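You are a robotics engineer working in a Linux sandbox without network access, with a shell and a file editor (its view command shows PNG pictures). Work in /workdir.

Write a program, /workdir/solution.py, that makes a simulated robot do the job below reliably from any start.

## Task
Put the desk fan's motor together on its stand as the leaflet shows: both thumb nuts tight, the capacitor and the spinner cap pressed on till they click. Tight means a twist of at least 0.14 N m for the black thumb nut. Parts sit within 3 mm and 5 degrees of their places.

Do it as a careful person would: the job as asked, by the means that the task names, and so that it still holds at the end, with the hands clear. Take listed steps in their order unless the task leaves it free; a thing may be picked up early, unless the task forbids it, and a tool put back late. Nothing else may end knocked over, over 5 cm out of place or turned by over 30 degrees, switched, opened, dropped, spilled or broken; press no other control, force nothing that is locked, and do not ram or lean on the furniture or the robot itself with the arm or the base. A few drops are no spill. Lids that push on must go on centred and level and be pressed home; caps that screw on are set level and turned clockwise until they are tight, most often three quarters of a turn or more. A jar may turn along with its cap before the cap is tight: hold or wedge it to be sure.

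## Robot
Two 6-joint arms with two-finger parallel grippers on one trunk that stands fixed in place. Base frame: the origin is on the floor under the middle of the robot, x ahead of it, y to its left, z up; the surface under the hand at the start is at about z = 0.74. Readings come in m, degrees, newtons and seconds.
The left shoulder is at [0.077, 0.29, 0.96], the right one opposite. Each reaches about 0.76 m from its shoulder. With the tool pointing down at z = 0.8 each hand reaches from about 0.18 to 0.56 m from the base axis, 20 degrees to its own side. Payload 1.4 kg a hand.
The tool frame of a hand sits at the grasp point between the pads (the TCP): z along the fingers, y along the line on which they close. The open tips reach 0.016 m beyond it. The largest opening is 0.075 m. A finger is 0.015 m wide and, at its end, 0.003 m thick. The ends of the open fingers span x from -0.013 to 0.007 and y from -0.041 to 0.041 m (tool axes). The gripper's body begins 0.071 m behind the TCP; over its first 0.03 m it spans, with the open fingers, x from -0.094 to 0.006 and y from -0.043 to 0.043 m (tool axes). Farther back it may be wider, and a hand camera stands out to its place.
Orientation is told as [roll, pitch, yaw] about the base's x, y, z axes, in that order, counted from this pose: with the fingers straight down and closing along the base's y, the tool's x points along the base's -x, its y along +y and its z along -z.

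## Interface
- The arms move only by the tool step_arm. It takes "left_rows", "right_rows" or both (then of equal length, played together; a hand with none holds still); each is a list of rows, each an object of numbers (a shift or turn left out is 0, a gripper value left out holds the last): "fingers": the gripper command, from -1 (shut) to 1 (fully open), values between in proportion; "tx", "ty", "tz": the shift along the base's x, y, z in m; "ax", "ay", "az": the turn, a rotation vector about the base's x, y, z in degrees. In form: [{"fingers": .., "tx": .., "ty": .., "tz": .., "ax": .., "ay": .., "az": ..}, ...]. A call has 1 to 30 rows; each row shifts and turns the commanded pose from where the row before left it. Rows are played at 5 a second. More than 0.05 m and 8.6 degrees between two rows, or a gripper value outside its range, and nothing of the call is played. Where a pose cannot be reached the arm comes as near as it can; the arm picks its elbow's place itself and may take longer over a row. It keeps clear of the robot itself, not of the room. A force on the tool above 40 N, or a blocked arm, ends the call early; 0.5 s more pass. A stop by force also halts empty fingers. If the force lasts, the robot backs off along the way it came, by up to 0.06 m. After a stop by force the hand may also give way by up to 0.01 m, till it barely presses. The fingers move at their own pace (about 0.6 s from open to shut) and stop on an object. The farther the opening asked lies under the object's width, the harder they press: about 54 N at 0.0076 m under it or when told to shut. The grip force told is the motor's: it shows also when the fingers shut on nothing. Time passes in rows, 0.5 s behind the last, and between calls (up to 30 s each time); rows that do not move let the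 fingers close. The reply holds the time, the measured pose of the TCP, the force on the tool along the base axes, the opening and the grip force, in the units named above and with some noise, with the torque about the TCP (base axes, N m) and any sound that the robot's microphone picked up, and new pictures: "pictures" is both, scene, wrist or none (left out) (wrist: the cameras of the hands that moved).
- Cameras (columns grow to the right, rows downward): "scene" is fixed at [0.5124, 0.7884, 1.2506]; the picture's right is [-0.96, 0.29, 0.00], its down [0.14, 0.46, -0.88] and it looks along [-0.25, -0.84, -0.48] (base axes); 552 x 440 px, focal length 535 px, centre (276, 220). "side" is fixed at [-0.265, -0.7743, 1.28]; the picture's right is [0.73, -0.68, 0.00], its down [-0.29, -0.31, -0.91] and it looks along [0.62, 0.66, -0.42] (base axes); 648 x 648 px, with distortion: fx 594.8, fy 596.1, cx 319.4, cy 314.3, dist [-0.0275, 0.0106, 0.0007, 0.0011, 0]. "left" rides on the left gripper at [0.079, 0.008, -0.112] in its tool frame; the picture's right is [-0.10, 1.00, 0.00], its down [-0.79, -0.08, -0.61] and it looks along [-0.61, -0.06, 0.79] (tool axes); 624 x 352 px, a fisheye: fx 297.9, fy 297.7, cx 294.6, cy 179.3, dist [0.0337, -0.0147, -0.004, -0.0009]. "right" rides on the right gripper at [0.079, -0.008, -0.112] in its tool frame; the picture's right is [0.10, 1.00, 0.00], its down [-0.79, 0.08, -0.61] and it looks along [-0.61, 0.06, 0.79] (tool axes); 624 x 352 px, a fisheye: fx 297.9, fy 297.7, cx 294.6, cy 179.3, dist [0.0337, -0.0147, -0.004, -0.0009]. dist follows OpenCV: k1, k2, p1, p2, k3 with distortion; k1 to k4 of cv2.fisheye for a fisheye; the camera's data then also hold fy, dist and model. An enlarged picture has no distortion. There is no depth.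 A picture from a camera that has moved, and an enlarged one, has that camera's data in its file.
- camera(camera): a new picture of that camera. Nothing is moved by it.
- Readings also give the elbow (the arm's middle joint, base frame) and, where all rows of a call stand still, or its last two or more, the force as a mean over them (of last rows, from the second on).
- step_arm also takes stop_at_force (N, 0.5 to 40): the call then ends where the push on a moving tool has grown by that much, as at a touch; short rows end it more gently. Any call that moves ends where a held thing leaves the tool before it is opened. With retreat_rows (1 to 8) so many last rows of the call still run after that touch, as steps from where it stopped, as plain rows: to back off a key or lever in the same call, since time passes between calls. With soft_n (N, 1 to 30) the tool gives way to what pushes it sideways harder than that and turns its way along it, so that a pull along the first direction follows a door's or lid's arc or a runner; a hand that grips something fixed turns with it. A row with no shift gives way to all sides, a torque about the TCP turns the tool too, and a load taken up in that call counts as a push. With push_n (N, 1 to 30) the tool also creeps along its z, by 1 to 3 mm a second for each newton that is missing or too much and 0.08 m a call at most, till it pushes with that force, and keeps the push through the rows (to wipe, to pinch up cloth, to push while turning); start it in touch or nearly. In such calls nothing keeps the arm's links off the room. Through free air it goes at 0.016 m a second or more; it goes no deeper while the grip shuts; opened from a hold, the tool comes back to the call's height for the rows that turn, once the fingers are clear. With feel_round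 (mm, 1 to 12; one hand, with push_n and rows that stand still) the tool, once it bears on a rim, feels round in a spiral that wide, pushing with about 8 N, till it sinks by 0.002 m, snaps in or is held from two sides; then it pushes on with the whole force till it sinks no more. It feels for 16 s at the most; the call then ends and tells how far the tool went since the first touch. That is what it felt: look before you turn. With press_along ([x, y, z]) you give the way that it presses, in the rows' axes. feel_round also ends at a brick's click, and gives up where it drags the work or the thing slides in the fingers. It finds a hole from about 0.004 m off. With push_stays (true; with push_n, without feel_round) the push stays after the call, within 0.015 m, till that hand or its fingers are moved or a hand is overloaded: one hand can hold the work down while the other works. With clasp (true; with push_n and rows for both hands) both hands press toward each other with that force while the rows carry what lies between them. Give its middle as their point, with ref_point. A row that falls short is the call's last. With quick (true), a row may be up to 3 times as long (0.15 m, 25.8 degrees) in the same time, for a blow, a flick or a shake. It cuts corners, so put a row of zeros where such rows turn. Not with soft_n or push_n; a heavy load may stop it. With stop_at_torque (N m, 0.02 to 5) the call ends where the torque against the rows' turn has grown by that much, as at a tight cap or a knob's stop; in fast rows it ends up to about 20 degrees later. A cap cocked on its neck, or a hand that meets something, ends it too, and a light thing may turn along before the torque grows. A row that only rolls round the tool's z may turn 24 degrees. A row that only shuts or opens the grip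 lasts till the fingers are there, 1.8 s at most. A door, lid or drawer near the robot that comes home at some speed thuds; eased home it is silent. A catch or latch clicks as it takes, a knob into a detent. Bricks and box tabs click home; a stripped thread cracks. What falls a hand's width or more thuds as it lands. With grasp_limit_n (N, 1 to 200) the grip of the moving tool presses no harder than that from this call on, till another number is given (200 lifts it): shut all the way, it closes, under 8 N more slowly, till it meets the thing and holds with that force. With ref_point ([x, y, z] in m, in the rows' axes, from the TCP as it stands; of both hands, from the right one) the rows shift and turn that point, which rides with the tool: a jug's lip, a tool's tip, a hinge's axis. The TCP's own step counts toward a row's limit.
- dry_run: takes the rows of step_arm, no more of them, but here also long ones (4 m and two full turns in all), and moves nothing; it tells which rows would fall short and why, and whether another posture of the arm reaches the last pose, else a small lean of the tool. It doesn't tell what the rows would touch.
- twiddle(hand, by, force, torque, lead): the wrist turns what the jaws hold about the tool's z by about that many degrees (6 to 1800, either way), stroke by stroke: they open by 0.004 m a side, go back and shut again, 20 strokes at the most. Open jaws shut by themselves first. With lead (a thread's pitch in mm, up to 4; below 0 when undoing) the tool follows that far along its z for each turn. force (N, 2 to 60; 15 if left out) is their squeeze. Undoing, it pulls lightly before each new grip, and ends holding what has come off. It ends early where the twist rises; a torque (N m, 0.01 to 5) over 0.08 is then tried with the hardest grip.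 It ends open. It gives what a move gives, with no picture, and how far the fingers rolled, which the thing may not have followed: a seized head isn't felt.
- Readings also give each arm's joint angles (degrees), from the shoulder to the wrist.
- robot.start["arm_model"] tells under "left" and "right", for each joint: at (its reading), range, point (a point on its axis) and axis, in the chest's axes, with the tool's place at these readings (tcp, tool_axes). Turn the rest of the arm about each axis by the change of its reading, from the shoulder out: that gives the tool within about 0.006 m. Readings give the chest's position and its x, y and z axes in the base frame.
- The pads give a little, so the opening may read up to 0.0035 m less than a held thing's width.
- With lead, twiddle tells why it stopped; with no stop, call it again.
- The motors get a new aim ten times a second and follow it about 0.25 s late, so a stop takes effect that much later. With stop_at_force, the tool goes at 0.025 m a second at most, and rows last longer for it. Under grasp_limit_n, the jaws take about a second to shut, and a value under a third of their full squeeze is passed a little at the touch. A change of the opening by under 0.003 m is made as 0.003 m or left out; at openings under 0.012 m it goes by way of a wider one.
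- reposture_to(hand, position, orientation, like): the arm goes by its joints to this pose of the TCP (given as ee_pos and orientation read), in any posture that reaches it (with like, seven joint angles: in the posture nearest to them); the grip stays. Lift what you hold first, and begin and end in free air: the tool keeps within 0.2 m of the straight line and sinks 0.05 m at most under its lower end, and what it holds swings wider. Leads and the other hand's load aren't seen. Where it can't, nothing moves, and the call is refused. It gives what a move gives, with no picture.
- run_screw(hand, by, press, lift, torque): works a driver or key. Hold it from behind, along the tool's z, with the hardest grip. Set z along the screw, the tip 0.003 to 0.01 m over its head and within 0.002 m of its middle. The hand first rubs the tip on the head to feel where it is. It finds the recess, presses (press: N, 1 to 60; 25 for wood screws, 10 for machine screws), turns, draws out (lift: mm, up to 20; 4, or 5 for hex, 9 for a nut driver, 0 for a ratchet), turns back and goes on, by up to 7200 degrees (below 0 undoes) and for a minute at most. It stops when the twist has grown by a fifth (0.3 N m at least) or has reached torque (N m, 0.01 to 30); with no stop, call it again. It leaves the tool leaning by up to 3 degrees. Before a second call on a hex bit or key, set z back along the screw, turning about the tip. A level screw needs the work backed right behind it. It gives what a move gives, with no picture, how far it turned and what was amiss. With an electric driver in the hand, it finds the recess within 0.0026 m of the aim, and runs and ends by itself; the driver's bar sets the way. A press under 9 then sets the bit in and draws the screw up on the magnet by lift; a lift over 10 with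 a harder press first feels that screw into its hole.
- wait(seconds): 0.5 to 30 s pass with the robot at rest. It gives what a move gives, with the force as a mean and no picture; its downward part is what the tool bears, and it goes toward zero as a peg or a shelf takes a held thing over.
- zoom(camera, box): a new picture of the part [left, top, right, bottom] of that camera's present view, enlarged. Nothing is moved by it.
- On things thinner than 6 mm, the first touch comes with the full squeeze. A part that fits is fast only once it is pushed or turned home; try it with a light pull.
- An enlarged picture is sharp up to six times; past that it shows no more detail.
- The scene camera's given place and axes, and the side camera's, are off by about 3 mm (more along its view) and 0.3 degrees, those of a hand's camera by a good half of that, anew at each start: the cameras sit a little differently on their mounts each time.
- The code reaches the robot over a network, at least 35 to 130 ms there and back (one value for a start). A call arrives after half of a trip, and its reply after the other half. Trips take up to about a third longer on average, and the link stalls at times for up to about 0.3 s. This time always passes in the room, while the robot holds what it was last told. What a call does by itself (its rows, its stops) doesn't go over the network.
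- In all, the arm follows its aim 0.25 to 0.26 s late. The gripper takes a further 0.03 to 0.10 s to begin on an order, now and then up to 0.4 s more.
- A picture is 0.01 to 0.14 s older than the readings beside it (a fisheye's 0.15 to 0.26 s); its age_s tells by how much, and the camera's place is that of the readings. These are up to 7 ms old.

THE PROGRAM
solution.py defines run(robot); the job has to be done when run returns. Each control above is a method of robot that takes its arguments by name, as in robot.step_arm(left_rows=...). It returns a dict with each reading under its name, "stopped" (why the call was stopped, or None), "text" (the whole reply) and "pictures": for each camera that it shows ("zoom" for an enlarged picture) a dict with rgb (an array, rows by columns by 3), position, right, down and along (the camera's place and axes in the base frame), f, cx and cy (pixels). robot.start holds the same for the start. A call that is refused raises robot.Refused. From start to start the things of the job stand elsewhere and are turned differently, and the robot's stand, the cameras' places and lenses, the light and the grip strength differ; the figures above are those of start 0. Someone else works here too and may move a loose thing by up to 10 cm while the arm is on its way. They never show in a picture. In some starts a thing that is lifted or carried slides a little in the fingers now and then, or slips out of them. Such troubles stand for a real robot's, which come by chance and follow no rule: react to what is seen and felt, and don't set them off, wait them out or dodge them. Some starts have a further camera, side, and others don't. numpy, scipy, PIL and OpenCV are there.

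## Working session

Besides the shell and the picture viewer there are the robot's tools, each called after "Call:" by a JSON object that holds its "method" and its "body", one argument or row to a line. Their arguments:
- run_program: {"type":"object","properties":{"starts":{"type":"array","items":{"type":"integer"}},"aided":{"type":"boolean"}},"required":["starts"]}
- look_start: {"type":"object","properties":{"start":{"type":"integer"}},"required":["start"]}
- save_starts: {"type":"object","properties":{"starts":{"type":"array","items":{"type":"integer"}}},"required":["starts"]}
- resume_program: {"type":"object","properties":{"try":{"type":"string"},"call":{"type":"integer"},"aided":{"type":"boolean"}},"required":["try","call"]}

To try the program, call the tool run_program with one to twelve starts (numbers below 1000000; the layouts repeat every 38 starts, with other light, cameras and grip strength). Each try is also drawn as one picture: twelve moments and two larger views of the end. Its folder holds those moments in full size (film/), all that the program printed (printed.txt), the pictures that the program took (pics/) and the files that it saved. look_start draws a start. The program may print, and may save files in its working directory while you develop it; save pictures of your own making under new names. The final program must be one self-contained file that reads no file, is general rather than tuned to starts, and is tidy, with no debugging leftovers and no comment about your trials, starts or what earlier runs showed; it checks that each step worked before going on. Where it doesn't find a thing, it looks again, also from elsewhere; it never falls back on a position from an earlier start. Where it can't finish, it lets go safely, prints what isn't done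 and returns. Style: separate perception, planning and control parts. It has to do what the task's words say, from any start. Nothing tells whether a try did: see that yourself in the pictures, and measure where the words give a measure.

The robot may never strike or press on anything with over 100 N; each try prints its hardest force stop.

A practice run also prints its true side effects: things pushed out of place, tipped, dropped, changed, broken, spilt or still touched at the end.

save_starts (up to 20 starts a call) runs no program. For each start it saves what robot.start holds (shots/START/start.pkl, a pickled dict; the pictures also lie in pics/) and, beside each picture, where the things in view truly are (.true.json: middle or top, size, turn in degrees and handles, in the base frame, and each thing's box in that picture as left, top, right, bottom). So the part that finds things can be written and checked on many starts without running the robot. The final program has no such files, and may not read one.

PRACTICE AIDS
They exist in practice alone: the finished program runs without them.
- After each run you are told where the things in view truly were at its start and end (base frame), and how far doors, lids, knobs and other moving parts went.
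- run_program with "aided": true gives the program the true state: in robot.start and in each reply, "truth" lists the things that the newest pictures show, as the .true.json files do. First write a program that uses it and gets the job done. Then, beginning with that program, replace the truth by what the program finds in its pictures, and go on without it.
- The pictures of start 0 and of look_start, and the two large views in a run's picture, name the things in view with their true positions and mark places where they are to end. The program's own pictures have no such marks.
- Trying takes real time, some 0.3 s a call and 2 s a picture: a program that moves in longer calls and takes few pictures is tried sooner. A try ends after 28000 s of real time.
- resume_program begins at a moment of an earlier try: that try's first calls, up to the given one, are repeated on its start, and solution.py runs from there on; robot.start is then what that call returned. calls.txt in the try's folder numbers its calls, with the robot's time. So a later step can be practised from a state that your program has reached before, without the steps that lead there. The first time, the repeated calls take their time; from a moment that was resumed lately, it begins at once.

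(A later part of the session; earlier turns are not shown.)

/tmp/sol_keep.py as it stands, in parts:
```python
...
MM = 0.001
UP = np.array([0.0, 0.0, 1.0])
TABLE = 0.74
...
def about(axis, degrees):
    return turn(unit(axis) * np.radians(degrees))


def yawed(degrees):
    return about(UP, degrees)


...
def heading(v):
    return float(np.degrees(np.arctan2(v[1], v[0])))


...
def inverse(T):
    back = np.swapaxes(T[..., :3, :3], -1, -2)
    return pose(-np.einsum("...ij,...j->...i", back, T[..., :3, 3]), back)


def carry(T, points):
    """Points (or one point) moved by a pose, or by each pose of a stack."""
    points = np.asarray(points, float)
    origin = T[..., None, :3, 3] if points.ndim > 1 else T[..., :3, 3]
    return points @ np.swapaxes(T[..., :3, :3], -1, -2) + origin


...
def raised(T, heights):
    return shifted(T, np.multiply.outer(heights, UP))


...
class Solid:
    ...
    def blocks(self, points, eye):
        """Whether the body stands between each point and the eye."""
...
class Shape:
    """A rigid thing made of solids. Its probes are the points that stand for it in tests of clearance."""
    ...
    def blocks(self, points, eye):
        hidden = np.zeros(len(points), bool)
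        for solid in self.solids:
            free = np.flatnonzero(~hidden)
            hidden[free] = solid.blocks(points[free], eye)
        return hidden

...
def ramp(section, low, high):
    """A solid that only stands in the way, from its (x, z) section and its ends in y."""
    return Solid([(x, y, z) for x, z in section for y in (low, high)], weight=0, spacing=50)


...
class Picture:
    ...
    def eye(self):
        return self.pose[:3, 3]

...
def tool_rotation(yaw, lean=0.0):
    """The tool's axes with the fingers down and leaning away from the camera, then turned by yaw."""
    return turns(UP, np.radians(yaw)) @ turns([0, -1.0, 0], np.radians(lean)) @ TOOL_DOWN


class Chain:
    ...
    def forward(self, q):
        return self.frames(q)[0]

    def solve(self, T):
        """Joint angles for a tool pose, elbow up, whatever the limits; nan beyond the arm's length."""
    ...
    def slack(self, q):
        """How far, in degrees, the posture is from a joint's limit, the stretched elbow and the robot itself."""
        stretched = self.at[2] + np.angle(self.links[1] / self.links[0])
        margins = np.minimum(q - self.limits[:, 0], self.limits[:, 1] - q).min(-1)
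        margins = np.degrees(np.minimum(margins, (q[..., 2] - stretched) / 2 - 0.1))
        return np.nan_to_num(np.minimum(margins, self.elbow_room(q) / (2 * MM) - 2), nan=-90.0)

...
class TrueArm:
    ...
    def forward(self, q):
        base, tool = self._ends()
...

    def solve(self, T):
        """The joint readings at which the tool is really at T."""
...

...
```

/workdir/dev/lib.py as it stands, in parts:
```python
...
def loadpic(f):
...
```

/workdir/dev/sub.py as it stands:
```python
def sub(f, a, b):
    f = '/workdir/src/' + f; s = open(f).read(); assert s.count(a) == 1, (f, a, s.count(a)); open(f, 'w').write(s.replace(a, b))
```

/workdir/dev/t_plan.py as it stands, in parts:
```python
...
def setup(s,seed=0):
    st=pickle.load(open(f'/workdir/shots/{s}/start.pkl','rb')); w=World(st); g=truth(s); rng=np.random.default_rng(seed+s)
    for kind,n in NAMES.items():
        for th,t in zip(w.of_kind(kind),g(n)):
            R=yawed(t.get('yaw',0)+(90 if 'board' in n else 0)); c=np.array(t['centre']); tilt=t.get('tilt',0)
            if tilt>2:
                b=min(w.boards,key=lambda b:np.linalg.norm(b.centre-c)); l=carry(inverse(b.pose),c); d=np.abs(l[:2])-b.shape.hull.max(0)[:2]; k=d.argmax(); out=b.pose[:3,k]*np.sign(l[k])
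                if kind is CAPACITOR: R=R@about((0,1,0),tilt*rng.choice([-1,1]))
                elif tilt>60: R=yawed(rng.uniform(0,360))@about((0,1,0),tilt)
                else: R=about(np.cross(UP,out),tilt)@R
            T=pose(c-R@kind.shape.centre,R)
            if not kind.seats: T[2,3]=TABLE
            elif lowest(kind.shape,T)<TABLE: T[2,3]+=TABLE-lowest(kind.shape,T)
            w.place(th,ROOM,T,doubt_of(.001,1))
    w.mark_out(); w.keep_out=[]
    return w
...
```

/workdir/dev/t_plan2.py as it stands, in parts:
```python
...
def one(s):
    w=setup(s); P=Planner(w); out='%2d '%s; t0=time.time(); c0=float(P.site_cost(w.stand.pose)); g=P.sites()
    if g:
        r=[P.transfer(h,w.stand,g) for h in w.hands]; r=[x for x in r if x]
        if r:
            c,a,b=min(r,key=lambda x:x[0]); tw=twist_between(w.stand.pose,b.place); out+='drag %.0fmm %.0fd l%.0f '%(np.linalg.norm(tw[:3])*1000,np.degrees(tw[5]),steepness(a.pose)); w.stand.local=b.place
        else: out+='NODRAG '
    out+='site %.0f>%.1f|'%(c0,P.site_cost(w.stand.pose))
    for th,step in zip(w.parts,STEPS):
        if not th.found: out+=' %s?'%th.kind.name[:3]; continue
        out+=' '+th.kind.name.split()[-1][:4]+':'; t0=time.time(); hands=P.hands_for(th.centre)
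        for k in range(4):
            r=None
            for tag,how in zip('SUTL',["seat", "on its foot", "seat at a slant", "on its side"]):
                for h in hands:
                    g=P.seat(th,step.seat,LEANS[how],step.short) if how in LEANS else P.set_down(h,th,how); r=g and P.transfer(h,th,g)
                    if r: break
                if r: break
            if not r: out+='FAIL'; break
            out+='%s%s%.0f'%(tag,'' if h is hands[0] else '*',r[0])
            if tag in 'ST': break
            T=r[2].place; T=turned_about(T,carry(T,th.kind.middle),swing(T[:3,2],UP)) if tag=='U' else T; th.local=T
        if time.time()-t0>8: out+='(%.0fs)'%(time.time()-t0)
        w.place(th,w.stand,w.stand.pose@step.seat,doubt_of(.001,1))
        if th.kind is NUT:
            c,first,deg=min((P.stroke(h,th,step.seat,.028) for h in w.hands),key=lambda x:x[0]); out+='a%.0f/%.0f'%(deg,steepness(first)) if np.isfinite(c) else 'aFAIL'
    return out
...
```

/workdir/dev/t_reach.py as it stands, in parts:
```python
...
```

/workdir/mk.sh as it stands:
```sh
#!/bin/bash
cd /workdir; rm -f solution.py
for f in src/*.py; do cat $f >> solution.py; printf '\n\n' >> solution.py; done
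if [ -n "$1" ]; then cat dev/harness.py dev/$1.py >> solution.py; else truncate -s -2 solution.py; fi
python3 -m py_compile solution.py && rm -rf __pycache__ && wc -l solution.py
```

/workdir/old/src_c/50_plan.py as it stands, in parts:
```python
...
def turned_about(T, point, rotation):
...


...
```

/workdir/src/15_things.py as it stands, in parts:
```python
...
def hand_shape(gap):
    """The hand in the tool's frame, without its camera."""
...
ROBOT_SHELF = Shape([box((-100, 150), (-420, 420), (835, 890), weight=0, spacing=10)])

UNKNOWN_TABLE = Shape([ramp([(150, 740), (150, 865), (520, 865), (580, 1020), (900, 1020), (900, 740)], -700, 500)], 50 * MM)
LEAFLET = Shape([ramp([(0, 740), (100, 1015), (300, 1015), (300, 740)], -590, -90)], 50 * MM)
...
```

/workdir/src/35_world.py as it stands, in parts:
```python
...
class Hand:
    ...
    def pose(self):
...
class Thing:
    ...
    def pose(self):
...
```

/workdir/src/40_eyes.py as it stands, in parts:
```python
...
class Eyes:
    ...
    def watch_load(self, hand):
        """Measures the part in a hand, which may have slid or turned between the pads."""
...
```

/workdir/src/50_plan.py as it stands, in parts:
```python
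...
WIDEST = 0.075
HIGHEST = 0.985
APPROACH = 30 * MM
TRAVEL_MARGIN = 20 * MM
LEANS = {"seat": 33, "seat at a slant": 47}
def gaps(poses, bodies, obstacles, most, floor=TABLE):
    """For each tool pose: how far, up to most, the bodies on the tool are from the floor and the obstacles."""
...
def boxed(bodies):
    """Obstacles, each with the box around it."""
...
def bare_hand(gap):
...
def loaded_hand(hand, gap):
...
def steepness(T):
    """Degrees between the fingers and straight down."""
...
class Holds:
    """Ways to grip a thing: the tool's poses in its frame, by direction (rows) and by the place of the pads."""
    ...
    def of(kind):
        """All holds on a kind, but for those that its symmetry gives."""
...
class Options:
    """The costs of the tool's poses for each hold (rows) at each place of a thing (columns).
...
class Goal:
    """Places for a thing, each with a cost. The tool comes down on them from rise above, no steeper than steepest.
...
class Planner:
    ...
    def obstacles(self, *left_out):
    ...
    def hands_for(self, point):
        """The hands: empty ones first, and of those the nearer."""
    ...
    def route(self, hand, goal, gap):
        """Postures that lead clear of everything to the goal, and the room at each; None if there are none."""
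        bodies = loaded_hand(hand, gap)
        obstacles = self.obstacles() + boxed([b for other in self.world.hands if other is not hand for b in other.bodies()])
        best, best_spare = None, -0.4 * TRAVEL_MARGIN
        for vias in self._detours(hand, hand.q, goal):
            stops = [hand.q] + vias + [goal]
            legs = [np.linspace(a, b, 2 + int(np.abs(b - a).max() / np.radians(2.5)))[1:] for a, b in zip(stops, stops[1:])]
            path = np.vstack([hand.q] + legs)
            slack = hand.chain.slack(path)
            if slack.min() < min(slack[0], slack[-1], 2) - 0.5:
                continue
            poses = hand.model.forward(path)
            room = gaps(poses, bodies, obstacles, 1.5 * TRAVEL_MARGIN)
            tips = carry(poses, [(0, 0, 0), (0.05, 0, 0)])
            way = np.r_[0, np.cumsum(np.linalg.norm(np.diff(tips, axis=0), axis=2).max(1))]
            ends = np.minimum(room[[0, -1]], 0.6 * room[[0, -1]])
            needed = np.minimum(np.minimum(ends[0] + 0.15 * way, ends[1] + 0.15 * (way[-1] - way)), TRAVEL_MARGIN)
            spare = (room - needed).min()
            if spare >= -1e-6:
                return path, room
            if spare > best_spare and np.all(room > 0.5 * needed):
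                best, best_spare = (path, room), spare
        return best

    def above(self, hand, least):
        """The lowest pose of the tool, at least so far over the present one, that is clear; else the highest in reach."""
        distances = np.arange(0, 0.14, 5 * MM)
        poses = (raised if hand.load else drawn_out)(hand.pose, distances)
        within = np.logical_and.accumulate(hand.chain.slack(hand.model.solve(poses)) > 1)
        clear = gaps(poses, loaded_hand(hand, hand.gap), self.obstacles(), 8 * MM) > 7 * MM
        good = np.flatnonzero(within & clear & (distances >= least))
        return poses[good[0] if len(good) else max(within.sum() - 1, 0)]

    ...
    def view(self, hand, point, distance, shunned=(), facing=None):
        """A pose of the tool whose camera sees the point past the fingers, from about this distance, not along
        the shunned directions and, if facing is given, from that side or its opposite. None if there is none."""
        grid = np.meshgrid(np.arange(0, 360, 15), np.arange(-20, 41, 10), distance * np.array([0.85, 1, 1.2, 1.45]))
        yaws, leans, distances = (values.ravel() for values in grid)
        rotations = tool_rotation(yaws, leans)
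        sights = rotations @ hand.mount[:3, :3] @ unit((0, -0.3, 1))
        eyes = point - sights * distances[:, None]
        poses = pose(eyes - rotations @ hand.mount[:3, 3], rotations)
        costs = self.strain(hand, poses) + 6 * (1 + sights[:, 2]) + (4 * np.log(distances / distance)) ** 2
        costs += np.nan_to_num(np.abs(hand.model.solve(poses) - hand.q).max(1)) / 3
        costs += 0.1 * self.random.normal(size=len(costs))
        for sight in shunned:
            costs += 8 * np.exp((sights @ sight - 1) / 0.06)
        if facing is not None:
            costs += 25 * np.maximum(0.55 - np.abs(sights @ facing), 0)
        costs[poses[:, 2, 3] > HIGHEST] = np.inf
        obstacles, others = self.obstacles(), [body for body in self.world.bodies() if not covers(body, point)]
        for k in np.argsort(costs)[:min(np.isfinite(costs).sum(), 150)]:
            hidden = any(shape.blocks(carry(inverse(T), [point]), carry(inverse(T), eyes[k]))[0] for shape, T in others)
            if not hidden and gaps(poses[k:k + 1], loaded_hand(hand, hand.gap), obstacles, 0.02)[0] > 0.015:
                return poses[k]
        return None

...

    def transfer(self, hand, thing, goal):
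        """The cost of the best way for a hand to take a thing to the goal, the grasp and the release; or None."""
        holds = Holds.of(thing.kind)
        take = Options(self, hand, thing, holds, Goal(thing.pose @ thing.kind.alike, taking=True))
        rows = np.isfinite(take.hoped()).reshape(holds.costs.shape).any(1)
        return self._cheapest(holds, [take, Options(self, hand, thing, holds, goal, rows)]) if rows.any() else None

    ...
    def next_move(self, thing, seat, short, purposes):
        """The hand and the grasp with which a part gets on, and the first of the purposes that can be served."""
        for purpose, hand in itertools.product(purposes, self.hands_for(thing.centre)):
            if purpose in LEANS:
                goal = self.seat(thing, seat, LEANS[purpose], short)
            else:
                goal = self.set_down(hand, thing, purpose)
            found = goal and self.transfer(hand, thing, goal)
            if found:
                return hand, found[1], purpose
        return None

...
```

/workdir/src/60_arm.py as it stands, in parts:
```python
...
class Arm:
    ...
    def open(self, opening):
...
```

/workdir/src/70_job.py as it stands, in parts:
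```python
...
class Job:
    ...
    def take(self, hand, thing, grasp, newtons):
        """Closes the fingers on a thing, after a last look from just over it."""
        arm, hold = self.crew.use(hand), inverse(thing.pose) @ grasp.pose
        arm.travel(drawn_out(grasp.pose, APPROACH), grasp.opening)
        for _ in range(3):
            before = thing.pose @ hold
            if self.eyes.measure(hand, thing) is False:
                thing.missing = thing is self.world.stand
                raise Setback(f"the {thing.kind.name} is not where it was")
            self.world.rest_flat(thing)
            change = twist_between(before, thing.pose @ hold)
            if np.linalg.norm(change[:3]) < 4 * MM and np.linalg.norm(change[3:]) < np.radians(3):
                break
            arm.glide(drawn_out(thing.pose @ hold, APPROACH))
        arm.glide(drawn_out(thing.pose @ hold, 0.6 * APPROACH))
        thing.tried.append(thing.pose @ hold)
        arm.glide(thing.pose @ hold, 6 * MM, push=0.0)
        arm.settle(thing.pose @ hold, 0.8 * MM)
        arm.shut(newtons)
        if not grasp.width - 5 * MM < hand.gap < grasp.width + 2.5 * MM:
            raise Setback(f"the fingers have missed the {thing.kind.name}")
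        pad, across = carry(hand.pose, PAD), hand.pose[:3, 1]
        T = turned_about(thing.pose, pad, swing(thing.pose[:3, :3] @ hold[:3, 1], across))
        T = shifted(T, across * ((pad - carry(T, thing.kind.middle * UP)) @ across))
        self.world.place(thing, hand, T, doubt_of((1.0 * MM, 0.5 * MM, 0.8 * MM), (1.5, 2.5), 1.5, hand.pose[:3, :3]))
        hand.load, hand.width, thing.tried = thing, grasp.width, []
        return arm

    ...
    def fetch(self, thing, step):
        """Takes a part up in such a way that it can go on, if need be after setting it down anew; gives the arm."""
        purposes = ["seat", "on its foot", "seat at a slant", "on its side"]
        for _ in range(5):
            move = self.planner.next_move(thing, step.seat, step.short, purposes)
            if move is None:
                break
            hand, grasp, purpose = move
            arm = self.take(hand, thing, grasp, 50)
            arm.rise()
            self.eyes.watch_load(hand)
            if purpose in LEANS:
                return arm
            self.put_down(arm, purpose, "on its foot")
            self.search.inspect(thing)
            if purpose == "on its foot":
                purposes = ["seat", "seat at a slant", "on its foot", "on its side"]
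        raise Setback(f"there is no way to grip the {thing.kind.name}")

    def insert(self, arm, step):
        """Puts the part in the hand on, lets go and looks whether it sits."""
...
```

```bash
cd /workdir/dev && python3 - <<'EOF'
from sub import sub
sub('15_things.py','''UNKNOWN_TABLE = Shape([ramp([(150, 740), (150, 865), (520, 865), (580, 1020), (900, 1020), (900, 740)], -700, 500)], 50 * MM)''',
'''UNKNOWN_TABLE = Shape([ramp([(150, 740), (150, 865), (900, 865), (900, 740)], -700, 500),
                       ramp([(520, 865), (580, 1020), (900, 1020), (900, 865)], -700, 500)], 50 * MM)''')
sub('50_plan.py','''            poses = hand.model.forward(path)
            room = gaps(poses, bodies, obstacles, 1.5 * TRAVEL_MARGIN)''','''            poses = hand.model.forward(path)
            if poses[:, 2, 3].max() > max(HIGHEST, poses[0, 2, 3]) + 0.02:
                continue
            room = gaps(poses, bodies, obstacles, 1.5 * TRAVEL_MARGIN)''')
sub('50_plan.py','''        within = np.logical_and.accumulate(hand.chain.slack(hand.model.solve(poses)) > 1)''','''        within = np.logical_and.accumulate((hand.chain.slack(hand.model.solve(poses)) > 1) & (poses[:, 2, 3] < HIGHEST))''')
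sub('50_plan.py','''HIGHEST = 0.985
''','''HIGHEST = 0.985  # of the tool: higher up, the wrist may meet a shelf over the bench
''')
sub('50_plan.py','''    def transfer(self, hand, thing, goal):
        """The cost of the best way for a hand to take a thing to the goal, the grasp and the release; or None."""
        holds = Holds.of(thing.kind)
        take = Options(self, hand, thing, holds, Goal(thing.pose @ thing.kind.alike, taking=True))''','''    def transfer(self, hand, thing, goal, skews=(0,)):
        """The cost of the best way for a hand to take a thing to the goal, the grasp and the release; or None.

        The fingers may be turned from where they would lie flat on it by one of the skews (degrees)."""
        holds, alike = Holds.of(thing.kind), thing.kind.alike
        places = [turned_about(thing.pose, thing.centre, yawed(skew)) @ alike for skew in skews]
        take = Options(self, hand, thing, holds, Goal(places, np.repeat(np.abs(skews) / 10, len(alike)), taking=True))''')
sub('50_plan.py','''            found = goal and self.transfer(hand, thing, goal)''','''            found = goal and self.transfer(hand, thing, goal, (0, 12, -12, 24, -24) if purpose == "as it is" else (0,))''')
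s=open('t_plan.py').read().replace("elif tilt>60: R=yawed(rng.uniform(0,360))@about((0,1,0),tilt)","elif tilt>60: R=R@about((1,0,0),tilt)"); open('t_plan.py','w').write(s)
s=open('t_plan2.py').read().replace("""zip('SUTL',["seat", "on its foot", "seat at a slant", "on its side"])""","""zip('SUTLA',["seat", "on its foot", "seat at a slant", "on its side","as it is"])""").replace("r=g and P.transfer(h,th,g)","r=g and P.transfer(h,th,g,(0,12,-12,24,-24) if tag=='A' else (0,))").replace("            if tag in 'ST': break","            if tag=='A': out+='[%.0f,%.0f]'%(steepness(r[1].pose),heading(r[1].pose[:3,0]))\n            if tag in 'ST': break"); open('t_plan2.py','w').write(s)
EOF
export OMP_NUM_THREADS=1; timeout 570 python3 t_plan2.py 0 1 4 5 6 8 15 18 19 20 21 23 27 28 29 37 2>&1 | cut -c1-220
```

```text
 0 drag 58mm 0d l5 site 5>0.1| bush:S2 stat:S1 roto:S0 coll:U8S1 shel:U3S0 nut:S0a120/0 nut:S0a135/0 capa:S1 blad:S1 cap:S4
 1 drag 114mm -0d l5 site 10>0.1| bush:S2 stat:S0 roto:S0 coll:U8S1 shel:S3 nut:S0a135/0 nut:S0a68/24 capa:S1 blad:S1 cap:L5U7S0
 4 drag 125mm -15d l25 site 78>8.5| bush:S2 stat:S1 roto:S2 coll:S1 shel:S1 nut:S0a98/12 nut:U7S0a112/24 capa:U9S1 blad:S2 cap:U6S0
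 5 drag 99mm 0d l5 site 9>0.2| bush:U9S2 stat:S0 roto:S0 coll:S1 shel:S3 nut:S2a135/0 nut:S0a68/24 capa:U7S0 blad:S1 cap:S0
 6 drag 59mm 0d l5 site 5>0.0| bush:L2U10S2 stat:S0 roto:S0 coll:S1 shel:S3 nut:S0a135/0 nut:S0a128/0 capa:U7S1 blad:S1 cap:S0
 8 drag 117mm 15d l5 site 23>0.0| bush:S2 stat:S0 roto:S0 coll:S1 shel:S3 nut:U10S0a68/12 nut:S0a135/0 capa:U7S6 blad:S1 cap:U3S0
15 drag 207mm 15d l5 site 77>0.2| bush:U10S2 stat:S0 roto:S0 coll:S1 shel:S0 nut:S1a128/0 nut:S0a98/0 capa:U7S0 blad:S1 cap:S1
18 drag 130mm 15d l10 site 45>2.1| bush:L6U12S2 stat:S0 roto:S0 coll:S1 shel:S1 nut:S1a98/0 nut:S0a90/0 capa:U9S0 blad:S1 cap:S0
19 drag 136mm 0d l5 site 19>0.0| bush:U10S2 stat:S0 roto:S0 coll:S1 shel:S1 nut:S0a105/0 nut:S0a142/0 capa:U7S2 blad:S1 cap:S0
20 drag 144mm -15d l5 site 12>0.2| bush:L3U9S2 stat:S0 roto:S0 coll:S1 shel:U5S0 nut:S0a90/24 nut:U4S0a105/0 capa:L3U7S6 blad:S1 cap:S1
21 drag 126mm -30d l25 site 75>6.9| bush:FAIL stat:S1 roto:S2 coll:S3 shel:S2 nut:S0a142/24 nut:U11S1a98/12 capa:U8S1 blad:S1 cap:S1
23 drag 169mm -30d l30 site 120>6.9| bush:S5 stat:S1 roto:S2 coll:S1 shel:S1 nut:S0a128/24 nut:S1a98/12 capa:U12S1 blad:S1 cap:S1
27 drag 176mm 45d l5 site 41>1.2| bush:S2 stat:S0 roto:S0 coll:U9S1 shel:S1 nut:S1a98/0 nut:S0a98/0 capa:U8S0 blad:S1 cap:S0
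28 drag 154mm 0d l20 site 113>11.5| bush:S4 stat:S0 roto:S2 coll:U12S1 shel:S1 nut:S1a105/12 nut:S0a75/0 capa:L4U11S1 blad:S1 cap:S1
29 drag 153mm 45d l15 site 96>8.8| bush:S2 stat:S0 roto:S2 coll:U11S1 shel:S1 nut:S0a105/0 nut:S0a82/0 capa:L4U9S1 blad:S2 cap:S1
37 drag 122mm 0d l15 site 48>2.4| bush:S2 stat:S1 roto:S0 coll:S1 shel:S1 nut:S0a98/0 nut:U10S0a105/12 capa:U8S2 blad:S1 cap:S1
```

```bash
cd /workdir/dev && cat > /tmp/r4.py <<'EOF'
import sys; sys.path.insert(0,'/workdir/dev')
from t_plan import *
w=setup(21); P=Planner(w); h=w.hands[0]; th=w.parts[0]; print(th.centre,th.pose[:3,2],h.base, [b.centre for b in w.boards])
rows=[]
for yaw in range(0,360,10):
  for lean in range(-50,41,10):
    for roll in (-20,0,20):
        R=tool_rotation(yaw,lean)@about((1,0,0),roll); T=pose(th.centre+UP*0.002-R@np.array([1,0,11])*MM,R)
        rows.append((yaw,lean,roll,T))
Ts=np.array([r[3] for r in rows]); sl=h.chain.slack(h.model.solve(Ts)); sl2=h.chain.slack(h.model.solve(raised(Ts,0.03)))
ok=np.flatnonzero(np.minimum(sl,sl2)>2.5); obs=P.obstacles(th,*w.boards)
print(len(ok))
for k in ok:
    g=[gaps(Ts[k:k+1],bare_hand(0.026),[o],0.01,0.0)[0] for o in obs]; j=int(np.argmin(g))
    if rows[k][2]==0 or min(g)>0: print(rows[k][:3],'slack %.0f'%min(sl[k],sl2[k]),'gap %.1f'%(g[j]*1000),obs[j][2].round(2), 'floor %.1f'%((carry(Ts[k],hand_shape(.026).hull)[:,2].min()-TABLE)*1000))
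EOF
python3 /tmp/r4.py | cut -c1-120 | head -90
```

```text
[0.661  0.278  0.7471] [-0.9994 -0.0349  0.    ] [0.06  0.3   0.919] [array([0.51 , 0.275, 0.744]), array([ 0.507, -0.28
117
(0, 30, 0) slack 9 gap -8.1 [0.59 0.26 0.75] floor 2.6
(0, 40, 0) slack 22 gap -17.7 [0.59 0.26 0.75] floor 2.4
(10, 30, 0) slack 8 gap -8.3 [0.59 0.26 0.75] floor 2.6
(10, 40, 0) slack 21 gap -17.7 [0.59 0.26 0.75] floor 2.4
(20, 30, 0) slack 6 gap -10.1 [0.59 0.26 0.75] floor 2.6
(20, 40, 0) slack 20 gap -18.0 [0.59 0.26 0.75] floor 2.4
(30, 20, 20) slack 4 gap 0.6 [0.59 0.26 0.75] floor -1.6
(30, 40, 0) slack 17 gap -17.9 [0.59 0.26 0.75] floor 2.4
(40, 40, 0) slack 12 gap -17.3 [0.59 0.26 0.75] floor 2.4
(50, 40, 0) slack 4 gap -10.0 [0.59 0.26 0.75] floor 2.4
(100, -50, 20) slack 10 gap 0.4 [0.62 0.33 0.75] floor -34.0
(120, -50, 0) slack 3 gap 3.5 [0.59 0.26 0.75] floor -26.1
(120, -40, 0) slack 4 gap 3.9 [0.59 0.26 0.75] floor -6.4
(120, -30, 0) slack 3 gap 4.0 [0.68 0.19 0.74] floor 2.7
(240, -50, 0) slack 4 gap -7.5 [ 0.47 -0.06  0.74] floor -26.1
(310, 40, 0) slack 8 gap -6.1 [0.59 0.26 0.75] floor 2.4
(320, 40, 0) slack 14 gap -12.7 [0.59 0.26 0.75] floor 2.4
(330, 30, 0) slack 4 gap -15.1 [0.59 0.26 0.75] floor 2.6
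(330, 40, 0) slack 18 gap -17.7 [0.59 0.26 0.75] floor 2.4
(340, 30, 0) slack 7 gap -11.2 [0.59 0.26 0.75] floor 2.6
(340, 40, 0) slack 21 gap -17.6 [0.59 0.26 0.75] floor 2.4
(340, 40, 20) slack 7 gap 0.3 [0.59 0.26 0.75] floor -1.5
(350, 30, 0) slack 9 gap -8.8 [0.59 0.26 0.75] floor 2.6
(350, 40, 0) slack 22 gap -17.8 [0.59 0.26 0.75] floor 2.4
```

```bash
cd /workdir && cat > /tmp/r3.py <<'EOF'
import sys; sys.path.insert(0,'/workdir/dev')
from t_plan import *
w=setup(23); w.keep_out=[(UNKNOWN_TABLE,np.eye(4))]; P=Planner(w)
for p,d in [((.428,.333,.744),.3),((.57,.275,.744),.3),((.605,.275,.8),.225),((.655,.35,.75),.225),((.55,-.25,.744),.3),((.3,-.3,.744),.3),((.61,0,.74),.36),((.32,0,.74),.36)]:
    h=P.hands_for(np.array(p))[0]; t=time.time(); T=P.view(h,np.array(p),d); 
    if T is None: print(p,None); continue
    r=P.route(h,h.model.solve(T),0.075); print(p,h.side,T[:3,3],'dist %.2f'%np.linalg.norm((T@h.mount)[:3,3]-p),'steep %.0f'%steepness(T),r and (len(r[0]),h.model.forward(r[0])[:,2,3].max().round(3)),'%.1f'%(time.time()-t))
    if r: h.q=r[0][-1]; r=P.route(h,h.model.solve(pose((0.27,0.44*np.sign(h.base[1]),0.97),tool_rotation(20*np.sign(h.base[1])))),0.075); print('   park',r and len(r[0])); h.q=r[0][-1]
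EOF
python3 /tmp/r3.py; cd dev; python3 - <<'EOF'
from sub import sub
sub('70_job.py','''purposes = ["seat", "on its foot", "seat at a slant", "on its side"]''','''purposes = ["seat", "on its foot", "seat at a slant", "on its side", "as it is"]''')
sub('70_job.py','''purposes = ["seat", "seat at a slant", "on its foot", "on its side"]''','''purposes[1:3] = "seat at a slant", "on its foot"''')
sub('70_job.py','''            self.eyes.watch_load(hand)
            if purpose in LEANS:''','''            if purpose != "as it is":
                self.eyes.watch_load(hand)
            if purpose in LEANS:''')
sub('70_job.py','grasp.width + 2.5 * MM','grasp.width + 5 * MM')
EOF
cd ..; ./mk.sh full
```

```text
(0.428, 0.333, 0.744) left [0.4269 0.3349 0.9135] dist 0.30 steep 10 (14, np.float64(0.982)) 0.2
   park 25
(0.57, 0.275, 0.744) left [0.4655 0.34   0.9366] dist 0.36 steep 20 (11, np.float64(0.97)) 0.6
   park 11
(0.605, 0.275, 0.8) left [0.5041 0.2778 0.9671] dist 0.33 steep 20 (15, np.float64(0.971)) 1.0
   park 15
(0.655, 0.35, 0.75) None
(0.55, -0.25, 0.744) None
(0.3, -0.3, 0.744) right [ 0.3016 -0.3015  0.9145] dist 0.30 steep 10 (13, np.float64(0.979)) 0.1
   park 14
(0.61, 0, 0.74) left [0.4781 0.0808 0.9083] dist 0.36 steep 30 (30, np.float64(0.97)) 0.4
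   park 30
(0.32, 0, 0.74) left [0.2789 0.0284 0.9631] dist 0.36 steep 0 (34, np.float64(0.972)) 0.1
   park 34
2653 solution.py
```

```bash
cd /workdir/dev && python3 - <<'EOF'
from sub import sub
sub('50_plan.py','''        for k in np.argsort(costs)[:min(np.isfinite(costs).sum(), 150)]:
            hidden = any(shape.blocks(carry(inverse(T), [point]), carry(inverse(T), eyes[k]))[0] for shape, T in others)
            if not hidden and gaps(poses[k:k + 1], loaded_hand(hand, hand.gap), obstacles, 0.02)[0] > 0.015:
                return poses[k]
        return None''','''        for some in np.array_split(np.argsort(costs)[:np.isfinite(costs).sum()], 16):
            for k in some[gaps(poses[some], loaded_hand(hand, hand.gap), obstacles, 0.02) > 0.015]:
                if not any(shape.blocks(carry(inverse(T), [point]), carry(inverse(T), eyes[k]))[0] for shape, T in others):
                    return poses[k]
        return None''')
sub('50_plan.py','distance * np.array([0.85, 1, 1.2, 1.45])','distance * np.array([0.85, 1, 1.2, 1.45, 1.75])')
EOF
cd ..; python3 /tmp/r3.py; python3 - <<'EOF'
import sys; sys.path.insert(0,'/workdir/dev')
from t_plan import *
print(gaps(np.zeros((0,4,4)),bare_hand(0.02),boxed([(ROBOT_SHELF,np.eye(4))]),0.02))
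EOF
```

```text
(0.428, 0.333, 0.744) left [0.4265 0.3346 0.9135] dist 0.30 steep 10 (19, np.float64(0.982)) 0.2
   park 30
(0.57, 0.275, 0.744) left [0.4522 0.3107 0.9366] dist 0.36 steep 20 (13, np.float64(0.97)) 0.2
   park 13
(0.605, 0.275, 0.8) left [0.5041 0.2778 0.9671] dist 0.33 steep 20 (15, np.float64(0.971)) 0.3
   park 15
(0.655, 0.35, 0.75) left [0.5099 0.3552 0.9681] dist 0.39 steep 20 (16, np.float64(0.973)) 0.3
   park 16
(0.55, -0.25, 0.744) None
(0.3, -0.3, 0.744) right [ 0.3019 -0.3011  0.9145] dist 0.30 steep 10 (14, np.float64(0.979)) 0.1
   park 15
(0.61, 0, 0.74) left [0.4554 0.004  0.9083] dist 0.36 steep 30 (30, np.float64(0.97)) 0.1
   park 30
(0.32, 0, 0.74) left [0.2877 0.038  0.9631] dist 0.36 steep 0 (34, np.float64(0.972)) 0.1
   park 34
[]
```

```bash
cd /workdir && ./mk.sh full
```

```text
2653 solution.py
```

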